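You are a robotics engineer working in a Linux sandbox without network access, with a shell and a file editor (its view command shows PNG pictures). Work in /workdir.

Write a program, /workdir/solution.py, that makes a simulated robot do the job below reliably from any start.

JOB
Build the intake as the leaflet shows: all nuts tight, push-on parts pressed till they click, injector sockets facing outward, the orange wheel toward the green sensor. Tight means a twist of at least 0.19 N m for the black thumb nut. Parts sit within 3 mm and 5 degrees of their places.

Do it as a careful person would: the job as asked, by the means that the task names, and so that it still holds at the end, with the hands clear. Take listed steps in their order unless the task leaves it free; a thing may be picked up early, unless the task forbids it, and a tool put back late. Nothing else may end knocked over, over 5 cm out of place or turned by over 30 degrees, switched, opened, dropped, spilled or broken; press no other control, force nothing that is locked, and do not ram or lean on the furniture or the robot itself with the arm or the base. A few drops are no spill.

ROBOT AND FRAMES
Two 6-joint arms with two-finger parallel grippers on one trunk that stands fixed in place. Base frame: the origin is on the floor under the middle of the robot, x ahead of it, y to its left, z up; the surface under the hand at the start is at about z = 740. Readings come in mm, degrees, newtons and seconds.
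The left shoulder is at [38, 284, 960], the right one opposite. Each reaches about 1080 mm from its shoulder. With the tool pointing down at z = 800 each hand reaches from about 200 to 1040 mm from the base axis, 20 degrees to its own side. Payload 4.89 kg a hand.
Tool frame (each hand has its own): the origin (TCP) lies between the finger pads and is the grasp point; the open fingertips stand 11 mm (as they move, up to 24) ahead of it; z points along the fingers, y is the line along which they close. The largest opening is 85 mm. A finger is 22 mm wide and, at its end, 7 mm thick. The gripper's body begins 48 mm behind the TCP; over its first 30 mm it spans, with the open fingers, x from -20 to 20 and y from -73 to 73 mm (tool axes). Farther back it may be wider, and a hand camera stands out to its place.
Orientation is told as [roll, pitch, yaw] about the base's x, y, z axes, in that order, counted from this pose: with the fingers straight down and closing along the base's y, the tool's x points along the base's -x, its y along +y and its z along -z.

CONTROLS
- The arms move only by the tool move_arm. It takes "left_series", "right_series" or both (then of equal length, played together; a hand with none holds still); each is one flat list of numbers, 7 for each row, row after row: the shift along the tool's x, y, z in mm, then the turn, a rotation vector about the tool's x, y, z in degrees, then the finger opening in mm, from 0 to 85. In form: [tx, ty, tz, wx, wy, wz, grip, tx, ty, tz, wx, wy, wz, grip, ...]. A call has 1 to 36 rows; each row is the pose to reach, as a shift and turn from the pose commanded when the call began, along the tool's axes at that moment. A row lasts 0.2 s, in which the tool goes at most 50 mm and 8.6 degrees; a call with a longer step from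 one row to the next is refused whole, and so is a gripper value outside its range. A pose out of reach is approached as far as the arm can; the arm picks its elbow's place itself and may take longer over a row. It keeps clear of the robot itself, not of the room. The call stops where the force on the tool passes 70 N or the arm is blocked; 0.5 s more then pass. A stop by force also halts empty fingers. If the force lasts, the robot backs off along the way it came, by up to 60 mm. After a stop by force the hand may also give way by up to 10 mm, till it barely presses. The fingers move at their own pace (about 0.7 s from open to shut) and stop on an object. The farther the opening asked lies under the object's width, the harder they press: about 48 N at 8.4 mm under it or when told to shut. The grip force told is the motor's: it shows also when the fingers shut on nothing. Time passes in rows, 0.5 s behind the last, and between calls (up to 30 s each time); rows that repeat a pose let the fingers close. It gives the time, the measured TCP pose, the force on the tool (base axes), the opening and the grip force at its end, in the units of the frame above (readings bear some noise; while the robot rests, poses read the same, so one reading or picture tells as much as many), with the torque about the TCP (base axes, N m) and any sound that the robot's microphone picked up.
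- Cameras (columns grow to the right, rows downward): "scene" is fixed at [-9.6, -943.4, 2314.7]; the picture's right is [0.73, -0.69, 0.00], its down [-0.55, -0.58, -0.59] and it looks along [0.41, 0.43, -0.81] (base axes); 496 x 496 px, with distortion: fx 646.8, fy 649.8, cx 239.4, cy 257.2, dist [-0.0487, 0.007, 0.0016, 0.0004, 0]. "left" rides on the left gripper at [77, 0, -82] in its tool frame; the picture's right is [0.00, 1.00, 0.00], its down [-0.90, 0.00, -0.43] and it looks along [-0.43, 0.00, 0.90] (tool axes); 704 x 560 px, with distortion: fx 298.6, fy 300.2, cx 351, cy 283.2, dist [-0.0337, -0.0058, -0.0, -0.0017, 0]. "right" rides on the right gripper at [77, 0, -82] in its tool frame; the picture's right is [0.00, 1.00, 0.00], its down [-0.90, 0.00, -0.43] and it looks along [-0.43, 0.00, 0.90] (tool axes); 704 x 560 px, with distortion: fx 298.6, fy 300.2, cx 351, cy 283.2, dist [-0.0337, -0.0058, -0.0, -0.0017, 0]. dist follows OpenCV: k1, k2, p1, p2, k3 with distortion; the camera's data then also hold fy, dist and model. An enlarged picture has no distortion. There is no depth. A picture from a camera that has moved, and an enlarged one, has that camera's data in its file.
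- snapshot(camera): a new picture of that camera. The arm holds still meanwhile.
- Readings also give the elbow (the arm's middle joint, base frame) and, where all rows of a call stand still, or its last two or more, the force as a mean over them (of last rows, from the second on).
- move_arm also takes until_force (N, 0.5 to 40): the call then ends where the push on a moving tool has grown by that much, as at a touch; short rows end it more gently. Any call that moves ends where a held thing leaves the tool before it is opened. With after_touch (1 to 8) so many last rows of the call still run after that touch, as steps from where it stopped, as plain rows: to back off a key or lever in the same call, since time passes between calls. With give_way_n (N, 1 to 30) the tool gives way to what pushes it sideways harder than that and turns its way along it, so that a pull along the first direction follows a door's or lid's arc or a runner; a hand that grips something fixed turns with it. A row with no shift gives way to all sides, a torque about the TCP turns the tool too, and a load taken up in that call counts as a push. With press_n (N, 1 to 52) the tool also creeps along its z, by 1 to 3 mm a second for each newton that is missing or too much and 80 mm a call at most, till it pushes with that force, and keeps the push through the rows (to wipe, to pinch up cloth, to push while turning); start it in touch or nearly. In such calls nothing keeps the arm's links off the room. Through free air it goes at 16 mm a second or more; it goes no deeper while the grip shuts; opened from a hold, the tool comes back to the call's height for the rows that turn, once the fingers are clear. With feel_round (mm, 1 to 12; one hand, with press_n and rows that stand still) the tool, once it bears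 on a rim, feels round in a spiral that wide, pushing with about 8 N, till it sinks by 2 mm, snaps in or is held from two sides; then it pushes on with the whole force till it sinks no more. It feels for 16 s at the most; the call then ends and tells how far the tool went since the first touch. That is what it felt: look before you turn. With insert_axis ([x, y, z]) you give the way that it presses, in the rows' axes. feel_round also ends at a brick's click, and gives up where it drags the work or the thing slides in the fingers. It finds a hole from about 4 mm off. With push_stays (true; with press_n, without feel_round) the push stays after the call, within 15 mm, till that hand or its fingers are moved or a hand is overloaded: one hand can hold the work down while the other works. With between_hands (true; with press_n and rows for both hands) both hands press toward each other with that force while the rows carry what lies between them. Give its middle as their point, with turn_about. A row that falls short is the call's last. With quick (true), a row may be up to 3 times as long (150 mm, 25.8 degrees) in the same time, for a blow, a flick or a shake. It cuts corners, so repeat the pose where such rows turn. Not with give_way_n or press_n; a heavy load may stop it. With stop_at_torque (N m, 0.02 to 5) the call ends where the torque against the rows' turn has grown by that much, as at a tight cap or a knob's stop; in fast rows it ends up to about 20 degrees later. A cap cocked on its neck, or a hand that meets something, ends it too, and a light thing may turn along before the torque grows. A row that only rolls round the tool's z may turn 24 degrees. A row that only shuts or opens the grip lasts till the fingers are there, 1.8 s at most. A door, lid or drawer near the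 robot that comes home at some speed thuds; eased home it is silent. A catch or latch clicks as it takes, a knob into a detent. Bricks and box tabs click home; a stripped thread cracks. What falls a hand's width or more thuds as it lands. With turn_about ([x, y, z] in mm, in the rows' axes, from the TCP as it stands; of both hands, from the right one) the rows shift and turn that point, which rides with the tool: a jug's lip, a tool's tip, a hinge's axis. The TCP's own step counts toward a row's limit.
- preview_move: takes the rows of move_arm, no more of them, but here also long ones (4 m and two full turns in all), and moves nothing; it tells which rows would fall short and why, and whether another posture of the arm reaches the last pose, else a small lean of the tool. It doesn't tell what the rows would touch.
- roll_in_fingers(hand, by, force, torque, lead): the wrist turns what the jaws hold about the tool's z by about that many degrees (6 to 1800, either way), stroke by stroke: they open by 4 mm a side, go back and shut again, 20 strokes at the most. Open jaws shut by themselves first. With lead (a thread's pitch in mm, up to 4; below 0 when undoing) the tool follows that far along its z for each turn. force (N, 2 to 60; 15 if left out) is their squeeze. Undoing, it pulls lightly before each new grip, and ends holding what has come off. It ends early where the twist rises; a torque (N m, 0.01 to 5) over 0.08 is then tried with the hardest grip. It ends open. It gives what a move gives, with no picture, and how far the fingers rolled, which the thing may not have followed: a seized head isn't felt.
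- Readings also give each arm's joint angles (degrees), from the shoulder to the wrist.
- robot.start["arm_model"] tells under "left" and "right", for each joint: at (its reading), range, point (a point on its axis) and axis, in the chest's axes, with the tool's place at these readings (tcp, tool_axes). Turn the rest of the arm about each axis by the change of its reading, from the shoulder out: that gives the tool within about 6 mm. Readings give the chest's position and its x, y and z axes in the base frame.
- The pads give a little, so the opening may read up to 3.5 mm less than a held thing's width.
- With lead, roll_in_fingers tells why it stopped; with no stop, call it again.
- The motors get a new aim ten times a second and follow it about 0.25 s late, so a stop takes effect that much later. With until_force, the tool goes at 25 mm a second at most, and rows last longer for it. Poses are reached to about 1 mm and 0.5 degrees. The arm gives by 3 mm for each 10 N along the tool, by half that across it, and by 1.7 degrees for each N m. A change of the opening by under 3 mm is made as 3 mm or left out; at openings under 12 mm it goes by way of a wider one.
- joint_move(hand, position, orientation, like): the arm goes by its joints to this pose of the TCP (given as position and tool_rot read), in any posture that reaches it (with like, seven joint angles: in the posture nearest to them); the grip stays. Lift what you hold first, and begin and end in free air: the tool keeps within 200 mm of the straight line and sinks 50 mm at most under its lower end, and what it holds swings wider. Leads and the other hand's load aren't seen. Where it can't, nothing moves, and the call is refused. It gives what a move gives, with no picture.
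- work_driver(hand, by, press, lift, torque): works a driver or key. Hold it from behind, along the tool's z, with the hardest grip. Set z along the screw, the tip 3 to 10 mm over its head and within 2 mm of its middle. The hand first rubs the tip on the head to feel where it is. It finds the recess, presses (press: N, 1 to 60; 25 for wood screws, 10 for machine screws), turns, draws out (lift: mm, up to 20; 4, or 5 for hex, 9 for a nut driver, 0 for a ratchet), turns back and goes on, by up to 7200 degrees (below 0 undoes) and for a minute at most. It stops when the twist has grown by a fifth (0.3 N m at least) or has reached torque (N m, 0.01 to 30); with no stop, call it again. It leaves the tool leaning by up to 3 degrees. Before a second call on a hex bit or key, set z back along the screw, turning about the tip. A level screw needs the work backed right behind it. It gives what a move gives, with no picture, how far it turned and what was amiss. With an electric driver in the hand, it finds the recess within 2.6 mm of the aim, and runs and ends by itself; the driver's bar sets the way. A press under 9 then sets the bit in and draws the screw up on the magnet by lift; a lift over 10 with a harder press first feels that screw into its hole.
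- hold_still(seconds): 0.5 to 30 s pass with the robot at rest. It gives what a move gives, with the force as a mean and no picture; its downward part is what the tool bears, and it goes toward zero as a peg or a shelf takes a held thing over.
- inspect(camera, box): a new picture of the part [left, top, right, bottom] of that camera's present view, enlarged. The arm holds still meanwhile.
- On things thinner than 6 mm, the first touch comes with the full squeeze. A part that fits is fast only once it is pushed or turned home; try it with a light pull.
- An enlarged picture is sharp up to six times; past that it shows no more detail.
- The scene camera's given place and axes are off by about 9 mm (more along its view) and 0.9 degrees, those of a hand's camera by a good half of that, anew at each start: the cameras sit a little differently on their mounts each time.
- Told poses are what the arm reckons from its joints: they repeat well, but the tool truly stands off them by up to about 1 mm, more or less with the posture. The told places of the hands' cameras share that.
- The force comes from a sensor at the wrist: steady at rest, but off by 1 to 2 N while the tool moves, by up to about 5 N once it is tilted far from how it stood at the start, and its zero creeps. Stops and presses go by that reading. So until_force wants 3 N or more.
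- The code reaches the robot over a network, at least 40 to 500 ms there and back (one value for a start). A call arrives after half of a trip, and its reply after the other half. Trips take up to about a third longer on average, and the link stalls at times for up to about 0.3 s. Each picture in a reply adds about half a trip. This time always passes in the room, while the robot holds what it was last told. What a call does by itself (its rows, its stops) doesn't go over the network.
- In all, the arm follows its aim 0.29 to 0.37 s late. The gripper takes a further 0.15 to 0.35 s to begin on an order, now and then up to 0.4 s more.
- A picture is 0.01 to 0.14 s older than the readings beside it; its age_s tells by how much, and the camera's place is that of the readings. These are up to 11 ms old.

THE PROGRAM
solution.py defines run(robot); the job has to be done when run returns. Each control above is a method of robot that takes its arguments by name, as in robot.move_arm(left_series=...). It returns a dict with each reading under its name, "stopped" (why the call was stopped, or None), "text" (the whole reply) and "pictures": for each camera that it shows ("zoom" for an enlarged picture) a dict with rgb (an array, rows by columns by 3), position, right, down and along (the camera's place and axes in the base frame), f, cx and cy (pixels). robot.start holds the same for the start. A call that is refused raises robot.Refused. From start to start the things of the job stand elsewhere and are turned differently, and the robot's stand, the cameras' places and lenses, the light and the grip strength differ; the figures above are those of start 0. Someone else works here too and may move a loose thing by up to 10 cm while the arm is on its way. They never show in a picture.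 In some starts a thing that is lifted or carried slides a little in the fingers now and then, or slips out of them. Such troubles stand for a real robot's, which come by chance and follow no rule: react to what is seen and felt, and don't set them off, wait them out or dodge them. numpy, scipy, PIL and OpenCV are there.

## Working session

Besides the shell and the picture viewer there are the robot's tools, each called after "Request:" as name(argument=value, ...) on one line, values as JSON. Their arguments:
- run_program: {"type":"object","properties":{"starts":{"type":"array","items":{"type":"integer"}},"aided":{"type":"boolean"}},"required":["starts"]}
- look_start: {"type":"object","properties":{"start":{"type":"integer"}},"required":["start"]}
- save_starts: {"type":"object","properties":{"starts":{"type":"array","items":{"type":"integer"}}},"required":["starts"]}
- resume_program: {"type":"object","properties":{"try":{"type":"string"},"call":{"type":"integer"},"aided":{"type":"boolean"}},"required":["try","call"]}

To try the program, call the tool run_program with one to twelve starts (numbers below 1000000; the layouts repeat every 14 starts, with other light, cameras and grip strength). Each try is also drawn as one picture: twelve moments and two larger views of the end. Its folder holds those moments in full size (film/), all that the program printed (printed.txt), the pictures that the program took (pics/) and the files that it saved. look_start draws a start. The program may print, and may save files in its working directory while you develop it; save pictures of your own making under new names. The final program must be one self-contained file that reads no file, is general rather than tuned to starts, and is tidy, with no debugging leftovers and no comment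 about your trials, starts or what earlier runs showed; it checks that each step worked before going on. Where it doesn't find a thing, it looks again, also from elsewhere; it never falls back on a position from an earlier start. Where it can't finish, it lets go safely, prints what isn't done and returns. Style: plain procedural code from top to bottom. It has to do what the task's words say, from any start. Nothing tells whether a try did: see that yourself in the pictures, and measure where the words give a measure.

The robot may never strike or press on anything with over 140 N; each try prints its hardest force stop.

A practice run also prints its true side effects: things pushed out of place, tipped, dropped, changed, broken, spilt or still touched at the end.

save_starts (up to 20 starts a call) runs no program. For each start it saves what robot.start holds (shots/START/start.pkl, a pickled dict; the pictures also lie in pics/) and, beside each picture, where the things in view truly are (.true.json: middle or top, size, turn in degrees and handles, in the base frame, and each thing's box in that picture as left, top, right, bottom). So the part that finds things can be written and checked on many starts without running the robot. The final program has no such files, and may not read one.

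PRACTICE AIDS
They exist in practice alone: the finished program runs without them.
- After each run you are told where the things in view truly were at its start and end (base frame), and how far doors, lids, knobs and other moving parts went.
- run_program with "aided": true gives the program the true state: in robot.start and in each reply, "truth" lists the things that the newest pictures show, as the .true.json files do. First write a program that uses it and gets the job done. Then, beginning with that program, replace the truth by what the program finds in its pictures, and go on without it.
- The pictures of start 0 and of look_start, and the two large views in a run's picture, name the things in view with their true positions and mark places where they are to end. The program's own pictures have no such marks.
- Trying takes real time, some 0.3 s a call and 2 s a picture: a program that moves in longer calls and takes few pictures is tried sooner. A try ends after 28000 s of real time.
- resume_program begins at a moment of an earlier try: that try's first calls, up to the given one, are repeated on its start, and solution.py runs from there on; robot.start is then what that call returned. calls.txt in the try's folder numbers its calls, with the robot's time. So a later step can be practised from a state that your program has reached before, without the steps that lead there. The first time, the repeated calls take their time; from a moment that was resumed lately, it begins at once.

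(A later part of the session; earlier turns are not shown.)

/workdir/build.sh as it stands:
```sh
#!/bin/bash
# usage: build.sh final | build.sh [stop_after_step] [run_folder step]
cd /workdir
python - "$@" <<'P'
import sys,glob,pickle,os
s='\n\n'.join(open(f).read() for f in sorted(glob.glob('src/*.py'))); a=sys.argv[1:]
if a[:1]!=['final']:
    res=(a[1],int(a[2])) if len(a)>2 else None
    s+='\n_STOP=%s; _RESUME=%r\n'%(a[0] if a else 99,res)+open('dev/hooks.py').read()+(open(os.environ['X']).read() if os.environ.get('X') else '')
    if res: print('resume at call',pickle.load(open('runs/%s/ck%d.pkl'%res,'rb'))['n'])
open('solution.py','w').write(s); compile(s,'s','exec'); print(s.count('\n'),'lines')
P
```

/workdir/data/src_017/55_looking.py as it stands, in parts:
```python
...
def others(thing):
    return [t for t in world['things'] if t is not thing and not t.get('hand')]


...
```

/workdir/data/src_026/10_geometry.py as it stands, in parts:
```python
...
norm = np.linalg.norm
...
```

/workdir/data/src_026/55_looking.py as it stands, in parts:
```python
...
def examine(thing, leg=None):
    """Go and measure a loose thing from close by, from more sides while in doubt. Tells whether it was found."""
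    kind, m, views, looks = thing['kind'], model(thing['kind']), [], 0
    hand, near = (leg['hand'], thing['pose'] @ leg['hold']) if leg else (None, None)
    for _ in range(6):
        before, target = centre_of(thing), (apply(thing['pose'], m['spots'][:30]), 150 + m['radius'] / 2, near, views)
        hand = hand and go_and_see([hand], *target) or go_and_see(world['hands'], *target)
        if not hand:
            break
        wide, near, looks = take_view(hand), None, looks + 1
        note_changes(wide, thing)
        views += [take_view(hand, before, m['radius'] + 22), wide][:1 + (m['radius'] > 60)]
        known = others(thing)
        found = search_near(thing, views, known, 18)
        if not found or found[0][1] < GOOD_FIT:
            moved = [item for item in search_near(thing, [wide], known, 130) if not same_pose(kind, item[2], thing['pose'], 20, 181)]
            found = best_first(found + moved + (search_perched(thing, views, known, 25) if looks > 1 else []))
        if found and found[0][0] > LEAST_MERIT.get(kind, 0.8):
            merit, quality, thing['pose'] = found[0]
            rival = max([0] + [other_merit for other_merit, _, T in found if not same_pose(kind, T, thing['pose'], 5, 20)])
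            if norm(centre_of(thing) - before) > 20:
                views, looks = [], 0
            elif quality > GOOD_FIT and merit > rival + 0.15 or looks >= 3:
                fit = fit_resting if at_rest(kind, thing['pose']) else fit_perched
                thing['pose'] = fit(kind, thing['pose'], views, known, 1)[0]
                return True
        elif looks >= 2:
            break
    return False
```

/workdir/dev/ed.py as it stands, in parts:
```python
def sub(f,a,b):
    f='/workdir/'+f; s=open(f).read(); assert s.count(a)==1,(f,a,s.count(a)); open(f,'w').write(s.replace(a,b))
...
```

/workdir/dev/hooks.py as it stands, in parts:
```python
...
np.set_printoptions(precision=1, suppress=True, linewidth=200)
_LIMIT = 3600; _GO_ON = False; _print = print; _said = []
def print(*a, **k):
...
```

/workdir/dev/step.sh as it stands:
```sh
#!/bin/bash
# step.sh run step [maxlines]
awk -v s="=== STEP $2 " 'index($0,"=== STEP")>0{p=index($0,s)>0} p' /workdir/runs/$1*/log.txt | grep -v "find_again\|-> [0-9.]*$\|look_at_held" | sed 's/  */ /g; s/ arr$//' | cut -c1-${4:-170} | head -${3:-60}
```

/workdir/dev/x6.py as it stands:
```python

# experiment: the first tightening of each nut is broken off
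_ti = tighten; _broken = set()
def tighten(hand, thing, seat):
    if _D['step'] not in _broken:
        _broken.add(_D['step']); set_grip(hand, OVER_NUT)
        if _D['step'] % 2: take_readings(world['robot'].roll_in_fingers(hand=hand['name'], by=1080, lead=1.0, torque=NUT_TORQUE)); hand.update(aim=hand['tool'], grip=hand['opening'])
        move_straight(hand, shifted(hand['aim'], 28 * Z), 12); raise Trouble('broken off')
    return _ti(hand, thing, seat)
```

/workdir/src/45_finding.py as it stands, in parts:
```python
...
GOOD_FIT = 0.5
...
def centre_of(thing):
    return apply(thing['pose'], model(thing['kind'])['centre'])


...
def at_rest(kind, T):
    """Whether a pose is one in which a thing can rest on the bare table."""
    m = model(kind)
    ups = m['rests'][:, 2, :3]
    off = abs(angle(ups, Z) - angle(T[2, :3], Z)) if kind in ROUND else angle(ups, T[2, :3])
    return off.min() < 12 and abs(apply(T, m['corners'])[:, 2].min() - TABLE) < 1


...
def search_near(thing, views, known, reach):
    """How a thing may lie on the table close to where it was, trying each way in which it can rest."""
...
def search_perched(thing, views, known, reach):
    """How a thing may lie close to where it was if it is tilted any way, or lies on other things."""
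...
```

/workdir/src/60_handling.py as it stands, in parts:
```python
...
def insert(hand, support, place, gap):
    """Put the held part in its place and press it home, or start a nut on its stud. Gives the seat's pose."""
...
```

```bash
cd /workdir; cat dev/sv.py; python dev/sv.py 030_start58 467 468 476 496
```

```text
# usage: sv.py run id... : show views with the fits / known things drawn
exec(open('/workdir/dev/lib.py').read())
def stream(run):
    f=open(glob.glob('/workdir/runs/%s*/views.pkl'%run)[0],'rb'); V={}; F=[]
    while True:
        try: r=pickle.load(f)
        except Exception: break
        if 'fit' in r: F.append(r)
        else: V[r['id']]=r
    return V,F
def getview(V,i):
    v=dict(V[i]); v['rgb']=cv2.imdecode(v['rgb'],1); world['wood']=v['wood']; world['table']=v['table']; world['things']=v['things']
    v['grippers']=[(gripper_pieces(round(min(85,v['opening']))),v['tool']),(gripper_pieces(round(min(85,v['other'][0])))+WRIST_PIECES,v['other'][1])]
    return v
if __name__=='__main__':
    V,F=stream(sys.argv[1]); ims=[]
    for a in sys.argv[2:]:
        i=int(a.rstrip('rk')); v=getview(V,i); im=bright(v['rgb'],.7)
        if a[-1]=='k': im=overlay(v,[t for t in v['things'] if not t.get('hand')])
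        elif a[-1]!='r':
            for f in F:
                if i in f['ids'] and f['fit']!='pads': last=f; draw(im,v,model(f['fit']),f['T'],r=9)
        cv2.putText(im,a,(5,20),0,.7,(255,0,255),2); s=min(1,560/im.shape[1]) if len(sys.argv)>4 else 1
        ims.append(cv2.resize(im,None,fx=s,fy=s,interpolation=cv2.INTER_AREA))
    sheet(ims,min(3,len(ims)) if len(ims)!=4 else 2)
```

View /workdir/v/a.png

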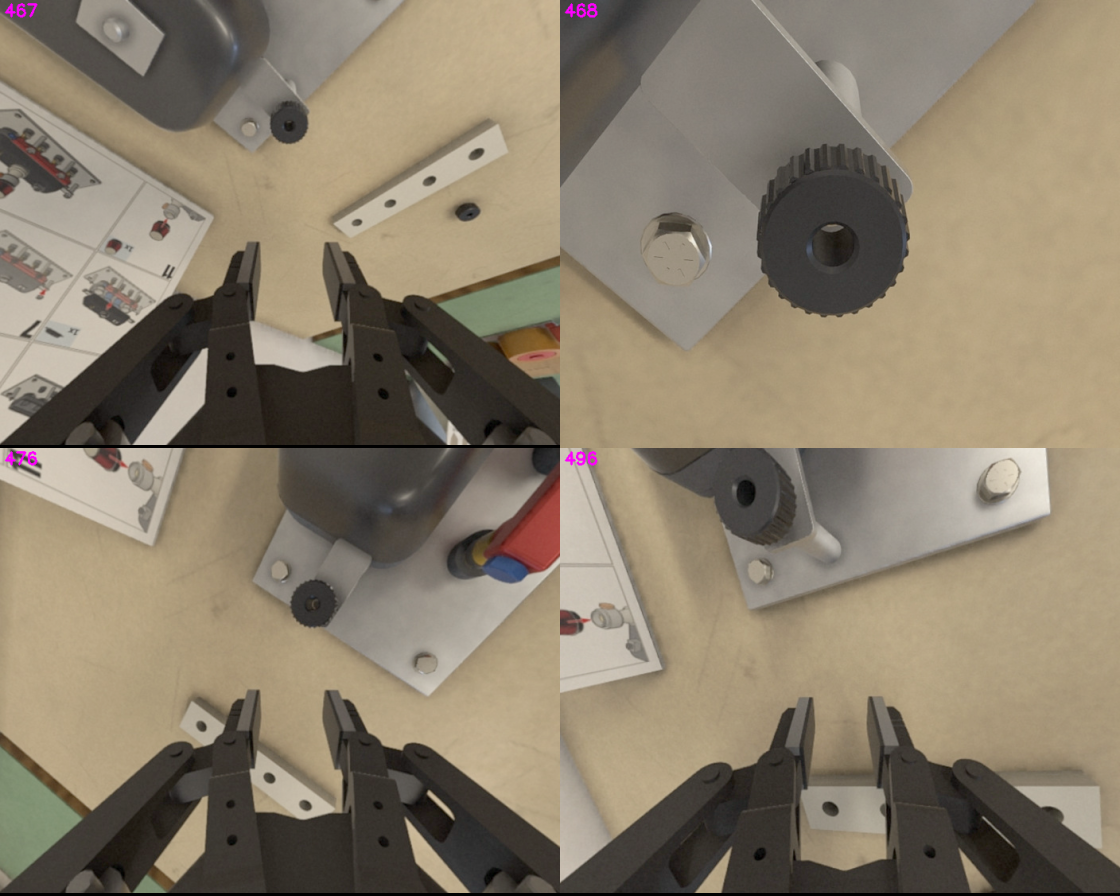

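```bash
cd /workdir; python - <<'P'
import sys; sys.path.insert(0,'dev')
from ed import *
f='src/55_looking.py'
sub(f,'''        known = others(thing)
        found = search_near(thing, views, known, 18)
        if not found or found[0][1] < GOOD_FIT:
''','''        known, perched = others(thing), not at_rest(kind, thing['pose'])
        found = search_near(thing, views, known, 18)
        if perched or not found or found[0][1] < GOOD_FIT:
''')
sub(f,"(search_perched(thing, views, known, 25) if looks > 1 else [])","(search_perched(thing, views, known, 25) if perched or looks > 1 else [])")
sub(f,'''            if norm(centre_of(thing) - before) > 20:
                views, looks = [], 0
            elif quality > GOOD_FIT and merit > rival + 0.15 or looks >= 3:
                fit = fit_resting if at_rest(kind, thing['pose']) else fit_perched
                thing['pose'] = fit(kind, thing['pose'], views, known, 1)[0]
''','''            perched = not at_rest(kind, thing['pose'])
            if norm(centre_of(thing) - before) > 20:
                views, looks = [], 0
            elif quality > GOOD_FIT and merit > rival + 0.15 and looks > perched or looks >= 3:
                thing['pose'] = (fit_perched if perched else fit_resting)(kind, thing['pose'], views, known, 1)[0]
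''')
P
sed -i 's/^_LIMIT = 3600/_LIMIT = 3600/' dev/hooks.py; echo "_LIMIT = 2300" >> dev/x6.py; X=dev/x6.py ./build.sh 13 026_start58 12
```

```text
resume at call 445
2137 lines
```

Request:
resume_program(try="026_start58", call=445)

```text
start 58: the program ran to its end; ended at 1930 s after 107 calls; force stops 0; side effects: none; picture: runs/031_start58/film.png
truly, at the start (base frame, mm): red fuel rail middle [830.0, 109.0, 754.0], turned -177.0 degrees; carbon plenum cover middle [717.0, -137.0, 769.0], turned -98.0 degrees; short silver trumpet middle [950.0, -711.0, 758.0], turned -126.0 degrees; long blue trumpet middle [890.0, -381.0, 767.0], turned 132.0 degrees; long blue trumpet middle [762.0, -397.0, 767.0], turned -117.0 degrees; short silver trumpet middle [923.0, -605.0, 758.0], turned 108.0 degrees; fuel injector middle [653.0, 142.0, 748.0], turned -95.0 degrees; fuel injector middle [936.0, 250.0, 748.0], turned -84.0 degrees; fuel injector middle [798.0, 339.0, 748.0], turned 22.0 degrees; fuel injector middle [1010.0, -23.0, 748.0], turned 70.0 degrees; black thumb nut middle [830.0, 262.0, 747.0], turned -84.0 degrees; black thumb nut middle [677.0, 216.0, 747.0], turned 42.0 degrees; black thumb nut middle [614.0, -101.0, 747.0], turned 147.0 degrees; black thumb nut middle [731.0, 207.0, 747.0], turned -161.0 degrees; grey pressure sensor middle [893.0, -484.0, 750.0], turned 30.0 degrees; green temperature sensor middle [852.0, -549.0, 749.0], turned 35.0 degrees
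truly, at the end (base frame, mm): red fuel rail middle [816.0, -179.0, 813.0], turned -90.0 degrees; carbon plenum cover middle [907.0, -170.0, 831.0], turned -90.0 degrees; fuel injector middle [825.0, -138.0, 782.0], turned -90.0 degrees; fuel injector middle [825.0, -202.0, 782.0], turned -91.0 degrees; fuel injector middle [825.0, -74.0, 782.0], turned -90.0 degrees; fuel injector middle [825.0, -266.0, 782.0], turned -90.0 degrees; black thumb nut middle [892.0, -338.0, 813.0], turned -22.0 degrees; black thumb nut middle [802.0, -234.0, 834.0], turned 91.0 degrees; black thumb nut middle [802.0, -106.0, 834.0], turned -132.0 degrees; black thumb nut middle [892.0, -2.0, 813.0], turned -76.0 degrees; grey pressure sensor middle [893.0, -484.0, 750.0], turned 30.0 degrees; white restrictor middle [1011.0, -521.0, 764.0], turned 127.0 degrees; throttle body middle [696.0, -616.0, 758.0], turned -154.0 degrees; red air filter middle [792.0, -627.0, 767.0], turned 89.0 degrees; leaflet middle [1160.0, -172.0, 873.0], turned -92.0 degrees
Trouble: broken off
```

```bash
cd /workdir; (dev/step.sh 031_start58 12 200 150; dev/step.sh 031_start58 13 200 150) | grep -v " \. \|route_for\|-> leg" | awk '/TROUBLE/{p=1} /check_seated/{print; p=0} p' | head -50
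```

```text
 475 1421.3 TROUBLE broken off
 475 1421.3 === STEP 12 nut cpu 6
 476 1424.7 examine nut[891. -2. 819.] leg[right w23 (6, 4, 0) last=True cost9.2]
 479 1427.9 search nut [479] 0 
 479 1427.9 search nut [478] 8 0.97(0.29)@905,26,752/89 0.96(0.27)@915,27,752/90 0.89(0.31)@915,27,752/89 0.86(0.34)@908,24,748/0 0.77(0.26)@921,15,75
 479 1427.9 search_perched nut[891. -2. 819.] (dict) n21 25
 479 1427.9 search nut [479] 13 1.72(0.84)@891,-3,819/1 1.72(0.85)@891,-3,818/1 1.72(0.84)@891,-3,819/1 1.71(0.81)@892,-2,817/2 1.65(0.77)@892,-1,816/
 482 1437.1 search nut [479, 482] 0 
 482 1437.1 search nut [481] 9 0.96(0.47)@991,-33,752/89 0.94(0.45)@999,-34,752/88 0.86(0.31)@1002,-31,752/92 0.83(0.32)@1004,-11,752/91 0.81(0.33)@10
 482 1437.1 search_perched nut[891. -3. 819.] (dict,dict) n21 25
 482 1437.1 search nut [479, 482] 13 1.54(0.65)@891,-2,818/5 1.52(0.62)@892,-2,818/1 1.27(0.45)@892,0,816/55 1.27(0.46)@892,-0,822/141 1.26(0.45)@892,
 482 1437.1 fit nut v [479, 482] q0.65 [ 0.1 -0. -0.1] [-0.5 -0.9 4.8]
 482 1437.1 fit nut v [479, 482] q0.65 [-0. 0. 0.1] [ 0.2 0.4 -0. ]
 482 1437.1 fit nut v [479, 482] q0.65 [ 0. -0. -0.] [ 0. -0.1 -0.1]
 482 1437.1 -> True
 482 1437.1 come_over nut[891. -2. 818.] leg[right w23 (6, 4, 0) last=True cost8.6]
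 484 1451.6 fit nut v [484] q0.75 [ 0.1 -1.3 -0. ] [-0. 0. 0.]
 484 1451.6 tighten right nut[892. -3. 818.] [890.6 -3.1 804.5]l179
 485 1454.5 nearest_hold right nut[892. -2. 818.] [891.8 -2.5 804.5]l179 <itertools.compress object at 8
 485 1454.5 -> [-1.3 -1.3 27.6]l6
 487 1524.6 REPLY roll_in_fingers {'fingers rolled': 1080.0, 'strokes': 7}
 488 1590.0 REPLY roll_in_fingers {'fingers rolled': 900.0, 'strokes': 6}
 489 1612.0 REPLY roll_in_fingers {'stopped': 'the twist at the wrist rose to the torque asked for', 'fingers rolled': 7.0, 'strokes': 2}
 490 1613.9 check_seated right nut[891. -3. 812.] [890.6 -3.1 804.5]l179
 533 1789.8 TROUBLE broken off
 533 1789.8 === STEP 13 nut cpu 35
 534 1792.3 examine nut[ 893. -338. 819.] leg[right w23 (6, 4, 0) last=True cost6.2]
 538 1800.0 search nut [538] 0 
 538 1800.0 search nut [537] 0 
 538 1800.0 search_perched nut[ 893. -338. 819.] (dict) n21 25
 538 1800.0 search nut [538] 13 1.21(0.72)@889,-340,819/3 0.92(0.46)@888,-339,823/130 0.91(0.52)@898,-335,801/106 0.90(0.47)@908,-322,752/104 0.80(0.3
 541 1809.3 search nut [538, 541] 0 
 541 1809.3 search nut [540] 9 1.20(0.57)@922,-393,752/90 1.17(0.40)@920,-394,752/91 1.16(0.48)@933,-386,752/91 1.14(0.43)@934,-382,752/90 1.08(0.41)@
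 541 1809.3 search_perched nut[ 889. -340. 819.] (dict,dict) n21 25
 541 1809.3 search nut [538, 541] 13 1.24(0.52)@893,-338,814/1 1.15(0.47)@893,-338,818/179 1.12(0.46)@893,-337,819/179 1.11(0.47)@894,-339,813/7 1.09(
 545 1827.5 search nut [538, 541, 545] 0 
 545 1827.5 search nut [544] 0 
 545 1827.5 search_perched nut[ 893. -338. 814.] (dict,dict,dict) n21 25
 545 1827.5 search nut [538, 541, 545] 13 1.07(0.52)@892,-338,814/1 1.06(0.51)@893,-338,814/3 0.91(0.44)@893,-338,818/177 0.89(0.41)@894,-339,815/69 0
 545 1827.5 fit nut v [538, 541, 545] q0.52 [ 0. -0. 0.] [ 0.1 -0.1 -0.3]
 545 1827.5 fit nut v [538, 541, 545] q0.51 [ 0. -0. -0.] [-0.1 -0.2 0.2]
 545 1827.5 fit nut v [538, 541, 545] q0.50 [ 0.1 -0. 0. ] [-0. -0.2 0.5]
 545 1827.5 -> True
 545 1827.5 come_over nut[ 892. -338. 814.] leg[right w23 (6, 4, 0) last=True cost6.2]
 547 1846.7 fit nut v [547] q0.77 [-0.5 0.1 0. ] [0. 0. 0.]
 547 1846.7 tighten right nut[ 892. -338. 814.] [ 891.2 -339.1 804.8]l179
 548 1849.6 nearest_hold right nut[ 892. -338. 814.] [ 891.9 -338.1 804.8]l179 <itertools.compress object at 8
 548 1849.6 -> [ 0. 0. 27.7]l0
 550 1927.1 REPLY roll_in_fingers {'stopped': 'the twist at the wrist rose to the torque asked for', 'fingers rolled': 982.0, 'strokes': 8}
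 551 1929.0 check_seated right nut[ 891. -339. 812.] [ 891.2 -339.1 804.8]l179
```

```bash
cd /workdir; ./build.sh 4
```

```text
2127 lines
```

Request:
run_program(starts=[54])

```text
start 54: the program ran to its end; ended at 696 s after 279 calls; force stops 0; side effects: none; picture: runs/032_start54/film.png
truly, at the start (base frame, mm): red fuel rail middle [745.0, 148.0, 754.0], turned 5.0 degrees; carbon plenum cover middle [546.0, -70.0, 769.0], turned -90.0 degrees; short silver trumpet middle [872.0, -316.0, 758.0], turned -88.0 degrees; long blue trumpet middle [832.0, -109.0, 767.0], turned -161.0 degrees; long blue trumpet middle [719.0, -411.0, 767.0], turned 174.0 degrees; short silver trumpet middle [662.0, -487.0, 758.0], turned 120.0 degrees; fuel injector middle [463.0, 152.0, 748.0], turned 52.0 degrees; fuel injector middle [539.0, 176.0, 748.0], turned 167.0 degrees; fuel injector middle [666.0, 424.0, 748.0], turned -142.0 degrees; fuel injector middle [540.0, 295.0, 748.0], turned -138.0 degrees; black thumb nut middle [542.0, 238.0, 747.0], turned -51.0 degrees; black thumb nut middle [769.0, 359.0, 747.0], turned -57.0 degrees; black thumb nut middle [534.0, 389.0, 747.0], turned 157.0 degrees; grey pressure sensor middle [492.0, -315.0, 750.0], turned -23.0 degrees; green temperature sensor middle [803.0, -495.0, 749.0], turned 98.0 degrees; white restrictor middle [524.0, -464.0, 764.0], turned -105.0 degrees
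truly, at the end (base frame, mm): red fuel rail middle [666.0, -79.0, 813.0], turned -90.0 degrees; carbon plenum cover middle [546.0, -70.0, 769.0], turned -90.0 degrees; long blue trumpet middle [832.0, -109.0, 767.0], turned -161.0 degrees; long blue trumpet middle [719.0, -411.0, 767.0], turned 174.0 degrees; short silver trumpet middle [662.0, -487.0, 758.0], turned 120.0 degrees; fuel injector middle [675.0, 26.0, 782.0], turned -90.0 degrees; fuel injector middle [675.0, -166.0, 782.0], turned -90.0 degrees; fuel injector middle [675.0, -102.0, 782.0], turned -90.0 degrees; fuel injector middle [675.0, -38.0, 782.0], turned -90.0 degrees; black thumb nut middle [542.0, 238.0, 747.0], turned -51.0 degrees; black thumb nut middle [534.0, 389.0, 747.0], turned 157.0 degrees; grey pressure sensor middle [492.0, -315.0, 750.0], turned -23.0 degrees; green temperature sensor middle [803.0, -495.0, 749.0], turned 98.0 degrees; white restrictor middle [524.0, -464.0, 764.0], turned -105.0 degrees; throttle body middle [603.0, -325.0, 758.0], turned -178.0 degrees; red air filter middle [582.0, -594.0, 767.0], turned 22.0 degrees
Trouble: the injector slipped out
```

```bash
cd /workdir; cat dev/rep.py; python dev/rep.py 032 | cut -c1-200 | head -30; grep "fit base" runs/032_start54/log.txt | cut -c1-110 | head
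```

```text
# rep.py run_prefix [level] : short report of runs
import sys,glob,re
for f in sorted(sum([glob.glob('/workdir/runs/%s*/log.txt'%p) for p in sys.argv[1].split(',')],[])):
    print('#####',f.split('/')[-2]); pat=sys.argv[2] if len(sys.argv)>2 else 'TROUBLE|FAILED|REFUSED|END|Error|thud|crack|forget'
    step=''
    for l in open(f):
        m=re.search(r'=== STEP (\d+ \w+)',l)
        if m: step=m.group(1)
        if re.search(pat,l): print('[%s]'%step,re.sub(r'\s+',' ',l.strip())[:260])
##### 032_start54
[3 injector] 218 560.7 TROUBLE the injector slipped out
[5 nut] 279 695.6 END cpu 190 rss 280
 111  330.5    fit base v [111, 110] q0.56 [ 0.2 -0.5 -0.6] [-0.   0.5 -0.1]
 114  333.5    fit base v [114, 113] q0.54 [ 0.1 -0.3 -0.5] [ 0.   0.4 -0. ]
 151  418.2    fit base v [151, 150] q0.54 [ 0.6 -0.2 -0.6] [ 0.1  0.2 -0. ]
 190  505.2    fit base v [190, 189] q0.59 [ 0.4 -0.2 -0.6] [-0.   0.1 -0.1]
 193  508.3    fit base v [193, 192] q0.59 [ 0.3 -0.  -0.4] [ 0.  0. -0.]
 247  631.6    fit base v [247, 246] q0.60 [ 0.3 -0.2 -0.4] [-0.1 -0.   0. ]
 270  680.4    fit base v [270, 269] q0.52 [-1.  -1.6  0.8] [-0.1 -0.  -0.2]
```

```bash
cd /workdir; ./build.sh; rm -rf data/src_033; cp -r src data/src_033; df -h . | tail -1; du -sh runs
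```

```text
2127 lines
/dev/vda        252G  4.9G   77G   6% /
3.2G	runs
```

Request:
run_program(starts=[64,65,66,67,68,69,70,71,72,73])

```text
start 64: the program ran to its end; ended at 1765 s after 640 calls; force stops 0; side effects: none; picture: runs/033_start64/film.png
truly, at the start (base frame, mm): red fuel rail middle [645.0, 131.0, 754.0], turned 180.0 degrees; carbon plenum cover middle [572.0, -117.0, 769.0], turned -81.0 degrees; short silver trumpet middle [666.0, -564.0, 758.0], turned 20.0 degrees; long blue trumpet middle [905.0, -494.0, 767.0], turned -113.0 degrees; long blue trumpet middle [863.0, -261.0, 767.0], turned -84.0 degrees; short silver trumpet middle [491.0, -354.0, 758.0], turned -103.0 degrees; fuel injector middle [680.0, 400.0, 748.0], turned 128.0 degrees; fuel injector middle [842.0, 249.0, 748.0], turned 10.0 degrees; fuel injector middle [502.0, 228.0, 748.0], turned 85.0 degrees; fuel injector middle [848.0, 95.0, 748.0], turned -39.0 degrees; black thumb nut middle [730.0, 328.0, 747.0], turned -90.0 degrees; black thumb nut middle [585.0, 358.0, 747.0], turned 142.0 degrees; black thumb nut middle [841.0, 188.0, 747.0], turned -113.0 degrees; black thumb nut middle [574.0, 198.0, 747.0], turned 80.0 degrees; grey pressure sensor middle [921.0, -343.0, 750.0], turned -74.0 degrees; green temperature sensor middle [602.0, -497.0, 749.0], turned -112.0 degrees
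truly, at the end (base frame, mm): red fuel rail middle [667.0, -128.0, 813.0], turned -90.0 degrees; carbon plenum cover middle [758.0, -120.0, 831.0], turned -90.0 degrees; fuel injector middle [675.0, -88.0, 782.0], turned -90.0 degrees; fuel injector middle [675.0, -152.0, 782.0], turned -91.0 degrees; fuel injector middle [675.0, -24.0, 782.0], turned -90.0 degrees; fuel injector middle [675.0, -216.0, 782.0], turned -90.0 degrees; black thumb nut middle [742.0, 48.0, 813.0], turned -77.0 degrees; black thumb nut middle [652.0, -56.0, 834.0], turned -159.0 degrees; black thumb nut middle [742.0, -288.0, 813.0], turned -66.0 degrees; black thumb nut middle [652.0, -184.0, 834.0], turned 155.0 degrees; grey pressure sensor middle [758.0, -38.0, 860.0], turned -90.0 degrees; green temperature sensor middle [758.0, -202.0, 860.0], turned -72.0 degrees; white restrictor middle [758.0, -120.0, 881.0], turned -47.0 degrees; throttle body middle [758.0, -125.0, 920.0], turned -90.0 degrees; red air filter middle [758.0, -120.0, 955.0], turned 17.0 degrees
Trouble: the cover slipped out
The intake is built.

start 65: the program ran to its end; ended at 2409 s after 853 calls; force stops 0; side effects: none; picture: runs/033_start65/film.png
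truly, at the start (base frame, mm): red fuel rail middle [1012.0, 448.0, 754.0], turned 61.0 degrees; carbon plenum cover middle [662.0, -3.0, 769.0], turned -92.0 degrees; short silver trumpet middle [870.0, -354.0, 758.0], turned 85.0 degrees; long blue trumpet middle [925.0, -171.0, 767.0], turned -55.0 degrees; long blue trumpet middle [806.0, -257.0, 767.0], turned 75.0 degrees; short silver trumpet middle [960.0, -386.0, 758.0], turned -4.0 degrees; fuel injector middle [575.0, 293.0, 748.0], turned 42.0 degrees; fuel injector middle [733.0, 503.0, 748.0], turned -159.0 degrees; fuel injector middle [791.0, 235.0, 750.0], turned 33.0 degrees; fuel injector middle [626.0, 528.0, 748.0], turned -23.0 degrees; black thumb nut middle [699.0, 413.0, 747.0], turned -97.0 degrees; black thumb nut middle [799.0, 294.0, 747.0], turned 96.0 degrees; black thumb nut middle [725.0, 272.0, 747.0], turned -167.0 degrees; black thumb nut middle [853.0, 446.0, 747.0], turned 111.0 degrees; grey pressure sensor middle [761.0, -503.0, 750.0], turned -100.0 degrees; green temperature sensor middle [583.0, -233.0, 749.0], turned 57.0 degrees
truly, at the end (base frame, mm): red fuel rail middle [766.0, 22.0, 813.0], turned -90.0 degrees; carbon plenum cover middle [857.0, 30.0, 831.0], turned -90.0 degrees; fuel injector middle [775.0, 126.0, 782.0], turned -90.0 degrees; fuel injector middle [775.0, -2.0, 782.0], turned -89.0 degrees; fuel injector middle [775.0, -66.0, 782.0], turned -88.0 degrees; fuel injector middle [775.0, 62.0, 782.0], turned -89.0 degrees; black thumb nut middle [752.0, 94.0, 834.0], turned -24.0 degrees; black thumb nut middle [842.0, 198.0, 813.0], turned -176.0 degrees; black thumb nut middle [752.0, -34.0, 834.0], turned -122.0 degrees; black thumb nut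 middle [842.0, -138.0, 813.0], turned 165.0 degrees; grey pressure sensor middle [857.0, 112.0, 860.0], turned 90.0 degrees; green temperature sensor middle [857.0, -52.0, 860.0], turned -39.0 degrees; white restrictor middle [857.0, 31.0, 881.0], turned -146.0 degrees; throttle body middle [857.0, 26.0, 920.0], turned -89.0 degrees; red air filter middle [857.0, 31.0, 955.0], turned 158.0 degrees
Trouble: the grey sensor cannot be taken from where it lies
Trouble: the table was not felt where it should be
The intake is built.

start 66: the program ran to its end; ended at 1830 s after 685 calls; force stops 0; side effects: none; picture: runs/033_start66/film.png
truly, at the start (base frame, mm): red fuel rail middle [700.0, 248.0, 754.0], turned 178.0 degrees; carbon plenum cover middle [669.0, -57.0, 769.0], turned -91.0 degrees; short silver trumpet middle [950.0, -24.0, 758.0], turned 126.0 degrees; long blue trumpet middle [1007.0, -300.0, 767.0], turned 52.0 degrees; long blue trumpet middle [757.0, -334.0, 767.0], turned 157.0 degrees; short silver trumpet middle [961.0, -170.0, 758.0], turned -92.0 degrees; fuel injector middle [906.0, 226.0, 748.0], turned 122.0 degrees; fuel injector middle [669.0, 175.0, 748.0], turned 20.0 degrees; fuel injector middle [986.0, 296.0, 748.0], turned 95.0 degrees; fuel injector middle [650.0, 319.0, 748.0], turned -51.0 degrees; black thumb nut middle [785.0, 427.0, 747.0], turned 133.0 degrees; black thumb nut middle [636.0, 400.0, 747.0], turned -81.0 degrees; black thumb nut middle [898.0, 374.0, 747.0], turned 24.0 degrees; black thumb nut middle [709.0, 443.0, 747.0], turned -179.0 degrees; grey pressure sensor middle [801.0, -407.0, 750.0], turned -72.0 degrees; green temperature sensor middle [929.0, -288.0, 749.0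], turned 166.0 degrees
truly, at the end (base frame, mm): red fuel rail middle [766.0, -28.0, 813.0], turned -90.0 degrees; carbon plenum cover middle [858.0, -20.0, 831.0], turned -90.0 degrees; fuel injector middle [775.0, 12.0, 782.0], turned -90.0 degrees; fuel injector middle [775.0, 76.0, 782.0], turned -90.0 degrees; fuel injector middle [775.0, -52.0, 782.0], turned -90.0 degrees; fuel injector middle [775.0, -116.0, 782.0], turned -90.0 degrees; black thumb nut middle [842.0, 148.0, 813.0], turned -165.0 degrees; black thumb nut middle [752.0, 44.0, 834.0], turned -12.0 degrees; black thumb nut middle [842.0, -188.0, 813.0], turned 18.0 degrees; black thumb nut middle [752.0, -84.0, 834.0], turned -103.0 degrees; grey pressure sensor middle [857.0, 62.0, 860.0], turned 90.0 degrees; green temperature sensor middle [858.0, -102.0, 860.0], turned -36.0 degrees; white restrictor middle [858.0, -20.0, 881.0], turned -96.0 degrees; throttle body middle [858.0, -25.0, 920.0], turned -88.0 degrees; red air filter middle [858.0, -20.0, 955.0], turned 25.0 degrees
Trouble: the injector is no longer at its place
The intake is built.

start 67: the program ran to its end; ended at 1807 s after 669 calls; force stops 0; side effects: none; picture: runs/033_start67/film.png
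truly, at the start (base frame, mm): red fuel rail middle [605.0, 293.0, 754.0], turned -178.0 degrees; carbon plenum cover middle [429.0, 44.0, 769.0], turned -87.0 degrees; short silver trumpet middle [744.0, -63.0, 758.0], turned 179.0 degrees; long blue trumpet middle [485.0, -375.0, 767.0], turned 173.0 degrees; long blue trumpet middle [730.0, -248.0, 767.0], turned 106.0 degrees; short silver trumpet middle [786.0, -360.0, 758.0], turned 114.0 degrees; fuel injector middle [402.0, 316.0, 748.0], turned 71.0 degrees; fuel injector middle [583.0, 464.0, 748.0], turned 124.0 degrees; fuel injector middle [725.0, 142.0, 748.0], turned 178.0 degrees; fuel injector middle [689.0, 479.0, 748.0], turned 51.0 degrees; black thumb nut middle [525.0, 209.0, 747.0], turned 162.0 degrees; black thumb nut middle [391.0, 393.0, 747.0], turned 15.0 degrees; black thumb nut middle [860.0, 269.0, 747.0], turned 166.0 degrees; black thumb nut middle [500.0, 431.0, 747.0], turned 159.0 degrees; grey pressure sensor middle [517.0, 21.0, 750.0], turned -86.0 degrees; green temperature sensor middle [520.0, -89.0, 749.0], turned -33.0 degrees
truly, at the end (base frame, mm): red fuel rail middle [566.0, 22.0, 813.0], turned -90.0 degrees; carbon plenum cover middle [657.0, 30.0, 831.0], turned -90.0 degrees; fuel injector middle [575.0, 126.0, 782.0], turned -90.0 degrees; fuel injector middle [575.0, 62.0, 782.0], turned -90.0 degrees; fuel injector middle [575.0, -66.0, 782.0], turned -89.0 degrees; fuel injector middle [575.0, -2.0, 782.0], turned -90.0 degrees; black thumb nut middle [642.0, -138.0, 813.0], turned -135.0 degrees; black thumb nut middle [552.0, 94.0, 834.0], turned 66.0 degrees; black thumb nut middle [642.0, 198.0, 813.0], turned -109.0 degrees; black thumb nut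 middle [552.0, -34.0, 834.0], turned -168.0 degrees; grey pressure sensor middle [657.0, 112.0, 860.0], turned -90.0 degrees; green temperature sensor middle [657.0, -52.0, 860.0], turned -50.0 degrees; white restrictor middle [657.0, 30.0, 881.0], turned -17.0 degrees; throttle body middle [657.0, 26.0, 920.0], turned -89.0 degrees; red air filter middle [657.0, 30.0, 955.0], turned -72.0 degrees; injector block middle [618.0, 375.0, 747.0], turned -90.0 degrees
Trouble: the injector is no longer at its place
The intake is built.

start 68: the program ran to its end; ended at 1763 s after 621 calls; force stops 0; side effects: none; picture: runs/033_start68/film.png
truly, at the start (base frame, mm): red fuel rail middle [745.0, 148.0, 754.0], turned 5.0 degrees; carbon plenum cover middle [546.0, -70.0, 769.0], turned -90.0 degrees; short silver trumpet middle [872.0, -316.0, 758.0], turned -88.0 degrees; long blue trumpet middle [832.0, -109.0, 767.0], turned -161.0 degrees; long blue trumpet middle [719.0, -411.0, 767.0], turned 174.0 degrees; short silver trumpet middle [662.0, -487.0, 758.0], turned 120.0 degrees; fuel injector middle [463.0, 152.0, 748.0], turned 52.0 degrees; fuel injector middle [539.0, 176.0, 748.0], turned 167.0 degrees; fuel injector middle [666.0, 424.0, 748.0], turned -142.0 degrees; fuel injector middle [540.0, 295.0, 748.0], turned -138.0 degrees; black thumb nut middle [542.0, 238.0, 747.0], turned -51.0 degrees; black thumb nut middle [769.0, 359.0, 747.0], turned -57.0 degrees; black thumb nut middle [822.0, -16.0, 747.0], turned 103.0 degrees; black thumb nut middle [534.0, 389.0, 747.0], turned 157.0 degrees; grey pressure sensor middle [492.0, -315.0, 750.0], turned -23.0 degrees; green temperature sensor middle [803.0, -495.0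, 749.0], turned 98.0 degrees
truly, at the end (base frame, mm): red fuel rail middle [666.0, -78.0, 813.0], turned -90.0 degrees; carbon plenum cover middle [759.0, -69.0, 831.0], turned -90.0 degrees; fuel injector middle [675.0, 26.0, 782.0], turned -90.0 degrees; fuel injector middle [675.0, -102.0, 782.0], turned -90.0 degrees; fuel injector middle [675.0, -166.0, 782.0], turned -91.0 degrees; fuel injector middle [675.0, -38.0, 782.0], turned -90.0 degrees; black thumb nut middle [652.0, -134.0, 834.0], turned 6.0 degrees; black thumb nut middle [742.0, 98.0, 813.0], turned -24.0 degrees; black thumb nut middle [742.0, -238.0, 813.0], turned -78.0 degrees; black thumb nut middle [652.0, -6.0, 834.0], turned -159.0 degrees; grey pressure sensor middle [759.0, 13.0, 860.0], turned 90.0 degrees; green temperature sensor middle [759.0, -151.0, 860.0], turned -22.0 degrees; white restrictor middle [759.0, -69.0, 881.0], turned -163.0 degrees; throttle body middle [759.0, -74.0, 920.0], turned -89.0 degrees; red air filter middle [759.0, -69.0, 955.0], turned 69.0 degrees
The intake is built.

start 69: the program ran to its end; ended at 2201 s after 759 calls; force stops 0; side effects: none; picture: runs/033_start69/film.png
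truly, at the start (base frame, mm): red fuel rail middle [731.0, -85.0, 754.0], turned 90.0 degrees; carbon plenum cover middle [627.0, -104.0, 769.0], turned -88.0 degrees; short silver trumpet middle [907.0, -344.0, 758.0], turned 4.0 degrees; long blue trumpet middle [950.0, -146.0, 767.0], turned 89.0 degrees; long blue trumpet middle [965.0, -432.0, 767.0], turned -146.0 degrees; short silver trumpet middle [702.0, -373.0, 758.0], turned -89.0 degrees; fuel injector middle [626.0, 199.0, 748.0], turned -87.0 degrees; fuel injector middle [724.0, 171.0, 748.0], turned -98.0 degrees; fuel injector middle [659.0, 259.0, 748.0], turned -126.0 degrees; fuel injector middle [955.0, 0.0, 748.0], turned -6.0 degrees; black thumb nut middle [924.0, 365.0, 747.0], turned 122.0 degrees; black thumb nut middle [705.0, 381.0, 747.0], turned 110.0 degrees; black thumb nut middle [697.0, 129.0, 747.0], turned 98.0 degrees; black thumb nut middle [652.0, 394.0, 747.0], turned 161.0 degrees; grey pressure sensor middle [938.0, -277.0, 750.0], turned -13.0 degrees; green temperature sensor middle [612.0, -452.0, 749.0], turned -89.0 degrees
truly, at the end (base frame, mm): red fuel rail middle [766.0, -78.0, 813.0], turned -90.0 degrees; carbon plenum cover middle [857.0, -70.0, 831.0], turned -90.0 degrees; fuel injector middle [775.0, 26.0, 782.0], turned -89.0 degrees; fuel injector middle [775.0, -102.0, 782.0], turned -90.0 degrees; fuel injector middle [775.0, -38.0, 782.0], turned -90.0 degrees; fuel injector middle [775.0, -166.0, 782.0], turned -90.0 degrees; black thumb nut middle [842.0, 98.0, 813.0], turned -177.0 degrees; black thumb nut middle [752.0, -6.0, 834.0], turned 170.0 degrees; black thumb nut middle [752.0, -134.0, 834.0], turned 165.0 degrees; black thumb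 nut middle [842.0, -238.0, 813.0], turned -171.0 degrees; grey pressure sensor middle [857.0, 12.0, 860.0], turned 90.0 degrees; green temperature sensor middle [857.0, -152.0, 860.0], turned -56.0 degrees; white restrictor middle [857.0, -70.0, 881.0], turned -162.0 degrees; throttle body middle [857.0, -75.0, 920.0], turned -91.0 degrees; red air filter middle [857.0, -70.0, 955.0], turned -79.0 degrees
Trouble: the injector slipped out
Trouble: the rail slipped out
Trouble: the blue trumpet slipped out
The intake is built.

start 70: the program ran to its end; ended at 2423 s after 949 calls; force stops 0; side effects: none; picture: runs/033_start70/film.png
truly, at the start (base frame, mm): red fuel rail middle [731.0, 72.0, 754.0], turned 174.0 degrees; carbon plenum cover middle [572.0, -169.0, 769.0], turned -86.0 degrees; short silver trumpet middle [592.0, -531.0, 758.0], turned -136.0 degrees; long blue trumpet middle [890.0, -217.0, 767.0], turned 80.0 degrees; long blue trumpet middle [785.0, -599.0, 767.0], turned 171.0 degrees; short silver trumpet middle [729.0, -381.0, 758.0], turned 158.0 degrees; fuel injector middle [807.0, 349.0, 748.0], turned 69.0 degrees; fuel injector middle [626.0, 191.0, 748.0], turned -109.0 degrees; fuel injector middle [948.0, 189.0, 748.0], turned -108.0 degrees; fuel injector middle [665.0, -113.0, 750.0], turned 148.0 degrees; black thumb nut middle [535.0, 140.0, 747.0], turned -81.0 degrees; black thumb nut middle [723.0, 295.0, 747.0], turned -29.0 degrees; black thumb nut middle [795.0, 252.0, 747.0], turned 17.0 degrees; black thumb nut middle [600.0, 318.0, 747.0], turned -80.0 degrees; grey pressure sensor middle [588.0, -404.0, 750.0], turned -29.0 degrees; green temperature sensor middle [736.0, -658.0, 749.0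], turned 163.0 degrees
truly, at the end (base frame, mm): red fuel rail middle [716.0, -178.0, 813.0], turned -90.0 degrees; carbon plenum cover middle [807.0, -170.0, 831.0], turned -90.0 degrees; fuel injector middle [725.0, -138.0, 782.0], turned -89.0 degrees; fuel injector middle [725.0, -74.0, 782.0], turned -90.0 degrees; fuel injector middle [725.0, -266.0, 782.0], turned -89.0 degrees; fuel injector middle [725.0, -202.0, 782.0], turned -90.0 degrees; black thumb nut middle [702.0, -106.0, 834.0], turned -19.0 degrees; black thumb nut middle [702.0, -234.0, 834.0], turned 13.0 degrees; black thumb nut middle [792.0, -2.0, 813.0], turned 93.0 degrees; black thumb nut middle [792.0, -338.0, 813.0], turned 30.0 degrees; grey pressure sensor middle [807.0, -88.0, 860.0], turned 90.0 degrees; green temperature sensor middle [808.0, -252.0, 860.0], turned 94.0 degrees; white restrictor middle [807.0, -170.0, 881.0], turned -177.0 degrees; throttle body middle [807.0, -175.0, 920.0], turned -90.0 degrees; red air filter middle [807.0, -170.0, 955.0], turned -161.0 degrees
Trouble: the nut slipped out
Trouble: the nut cannot be taken from where it lies
Trouble: the grey sensor slipped out
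Trouble: the filter slipped out
Trouble: the filter is not where it seemed to be
The intake is built.

start 71: the program ran to its end; ended at 2088 s after 673 calls; force stops 0; side effects: none; picture: runs/033_start71/film.png
truly, at the start (base frame, mm): red fuel rail middle [807.0, 74.0, 754.0], turned 7.0 degrees; carbon plenum cover middle [579.0, -253.0, 769.0], turned -93.0 degrees; short silver trumpet middle [639.0, -639.0, 758.0], turned -1.0 degrees; long blue trumpet middle [904.0, -343.0, 767.0], turned 126.0 degrees; long blue trumpet middle [1025.0, -577.0, 767.0], turned -97.0 degrees; short silver trumpet middle [770.0, -412.0, 758.0], turned -144.0 degrees; fuel injector middle [832.0, 239.0, 748.0], turned -79.0 degrees; fuel injector middle [893.0, -106.0, 748.0], turned 108.0 degrees; fuel injector middle [665.0, -65.0, 750.0], turned -164.0 degrees; fuel injector middle [1007.0, 222.0, 748.0], turned 37.0 degrees; black thumb nut middle [770.0, 263.0, 747.0], turned -112.0 degrees; black thumb nut middle [686.0, 362.0, 747.0], turned -89.0 degrees; black thumb nut middle [628.0, 168.0, 747.0], turned 79.0 degrees; black thumb nut middle [611.0, 80.0, 747.0], turned 31.0 degrees; grey pressure sensor middle [858.0, -567.0, 750.0], turned 47.0 degrees; green temperature sensor middle [534.0, -601.0, 749.0], turned 146.0 degrees
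truly, at the end (base frame, mm): red fuel rail middle [716.0, -178.0, 813.0], turned -90.0 degrees; carbon plenum cover middle [808.0, -170.0, 831.0], turned -90.0 degrees; fuel injector middle [725.0, -138.0, 782.0], turned -91.0 degrees; fuel injector middle [725.0, -202.0, 782.0], turned -90.0 degrees; fuel injector middle [725.0, -266.0, 782.0], turned -90.0 degrees; fuel injector middle [725.0, -74.0, 782.0], turned -90.0 degrees; black thumb nut middle [792.0, -338.0, 813.0], turned -72.0 degrees; black thumb nut middle [792.0, -2.0, 813.0], turned -38.0 degrees; black thumb nut middle [702.0, -234.0, 834.0], turned 126.0 degrees; black thumb nut middle [702.0, -106.0, 834.0], turned 95.0 degrees; grey pressure sensor middle [808.0, -88.0, 860.0], turned 90.0 degrees; green temperature sensor middle [808.0, -252.0, 860.0], turned 94.0 degrees; white restrictor middle [808.0, -170.0, 881.0], turned -174.0 degrees; throttle body middle [808.0, -175.0, 920.0], turned -89.0 degrees; red air filter middle [808.0, -170.0, 955.0], turned 102.0 degrees
The intake is built.

start 72: the program ran to its end; ended at 467 s after 223 calls; force stops 0; side effects: none; picture: runs/033_start72/film.png
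truly, at the start (base frame, mm): red fuel rail middle [830.0, 109.0, 754.0], turned -177.0 degrees; carbon plenum cover middle [717.0, -137.0, 769.0], turned -98.0 degrees; short silver trumpet middle [950.0, -711.0, 758.0], turned -126.0 degrees; long blue trumpet middle [890.0, -381.0, 767.0], turned 132.0 degrees; long blue trumpet middle [762.0, -397.0, 767.0], turned -117.0 degrees; short silver trumpet middle [923.0, -605.0, 758.0], turned 108.0 degrees; fuel injector middle [653.0, 142.0, 748.0], turned -95.0 degrees; fuel injector middle [936.0, 250.0, 748.0], turned -84.0 degrees; fuel injector middle [798.0, 339.0, 748.0], turned 22.0 degrees; fuel injector middle [1010.0, -23.0, 748.0], turned 70.0 degrees; black thumb nut middle [830.0, 262.0, 747.0], turned -84.0 degrees; black thumb nut middle [677.0, 216.0, 747.0], turned 42.0 degrees; black thumb nut middle [614.0, -101.0, 747.0], turned 147.0 degrees; black thumb nut middle [731.0, 207.0, 747.0], turned -161.0 degrees; grey pressure sensor middle [893.0, -484.0, 750.0], turned 30.0 degrees; green temperature sensor middle [852.0, -549.0, 749.0], turned 35.0 degrees
truly, at the end (base frame, mm): red fuel rail middle [830.0, 109.0, 754.0], turned -177.0 degrees; carbon plenum cover middle [717.0, -137.0, 769.0], turned -98.0 degrees; short silver trumpet middle [950.0, -711.0, 758.0], turned -126.0 degrees; long blue trumpet middle [890.0, -381.0, 767.0], turned 132.0 degrees; long blue trumpet middle [762.0, -397.0, 767.0], turned -117.0 degrees; short silver trumpet middle [923.0, -605.0, 758.0], turned 108.0 degrees; fuel injector middle [825.0, -74.0, 782.0], turned -90.0 degrees; fuel injector middle [825.0, -202.0, 782.0], turned -90.0 degrees; fuel injector middle [825.0, -138.0, 782.0],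 turned -90.0 degrees; fuel injector middle [1055.0, -2.0, 748.0], turned -178.0 degrees; black thumb nut middle [830.0, 262.0, 747.0], turned -84.0 degrees; black thumb nut middle [677.0, 216.0, 747.0], turned 42.0 degrees; black thumb nut middle [614.0, -101.0, 747.0], turned 147.0 degrees; black thumb nut middle [731.0, 207.0, 747.0], turned -161.0 degrees; grey pressure sensor middle [893.0, -484.0, 750.0], turned 30.0 degrees; green temperature sensor middle [852.0, -549.0, 749.0], turned 35.0 degrees
Trouble: the injector slipped out
Trouble: the injector cannot be taken from where it lies
FAILED ('injector', 'base', (-78, -96, 16))
Not done: injector, rail, nut, nut, silver trumpet, blue trumpet, blue trumpet, silver trumpet, cover, nut, nut, grey sensor, green sensor, restrictor, throttle, filter

start 73: the program ran to its end; ended at 1893 s after 706 calls; force stops 0; side effects: none; picture: runs/033_start73/film.png
truly, at the start (base frame, mm): red fuel rail middle [724.0, 132.0, 754.0], turned 165.0 degrees; carbon plenum cover middle [549.0, -146.0, 769.0], turned -84.0 degrees; short silver trumpet middle [754.0, -648.0, 758.0], turned -88.0 degrees; long blue trumpet middle [840.0, -415.0, 767.0], turned 134.0 degrees; long blue trumpet middle [559.0, -555.0, 767.0], turned 72.0 degrees; short silver trumpet middle [599.0, -374.0, 758.0], turned -88.0 degrees; fuel injector middle [949.0, 273.0, 748.0], turned -52.0 degrees; fuel injector middle [545.0, 339.0, 748.0], turned -159.0 degrees; fuel injector middle [783.0, 365.0, 748.0], turned 90.0 degrees; fuel injector middle [795.0, 295.0, 748.0], turned 101.0 degrees; black thumb nut middle [509.0, 83.0, 747.0], turned -38.0 degrees; black thumb nut middle [720.0, 311.0, 747.0],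 turned -149.0 degrees; black thumb nut middle [530.0, 216.0, 747.0], turned -175.0 degrees; black thumb nut middle [491.0, 286.0, 747.0], turned 134.0 degrees; grey pressure sensor middle [491.0, -432.0, 750.0], turned -132.0 degrees; green temperature sensor middle [676.0, -500.0, 749.0], turned -153.0 degrees
truly, at the end (base frame, mm): red fuel rail middle [666.0, -128.0, 813.0], turned -90.0 degrees; carbon plenum cover middle [758.0, -120.0, 831.0], turned -90.0 degrees; fuel injector middle [675.0, -216.0, 782.0], turned -90.0 degrees; fuel injector middle [675.0, -24.0, 782.0], turned -90.0 degrees; fuel injector middle [675.0, -88.0, 782.0], turned -90.0 degrees; fuel injector middle [675.0, -152.0, 782.0], turned -90.0 degrees; black thumb nut middle [652.0, -184.0, 834.0], turned 21.0 degrees; black thumb nut middle [742.0, 48.0, 813.0], turned -74.0 degrees; black thumb nut middle [652.0, -56.0, 834.0], turned -103.0 degrees; black thumb nut middle [742.0, -288.0, 813.0], turned -167.0 degrees; grey pressure sensor middle [758.0, -38.0, 860.0], turned 90.0 degrees; green temperature sensor middle [758.0, -202.0, 860.0], turned 105.0 degrees; white restrictor middle [758.0, -120.0, 881.0], turned 91.0 degrees; throttle body middle [758.0, -125.0, 920.0], turned -89.0 degrees; red air filter middle [758.0, -120.0, 955.0], turned -90.0 degrees
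Trouble: the nut slipped out
The intake is built.
```

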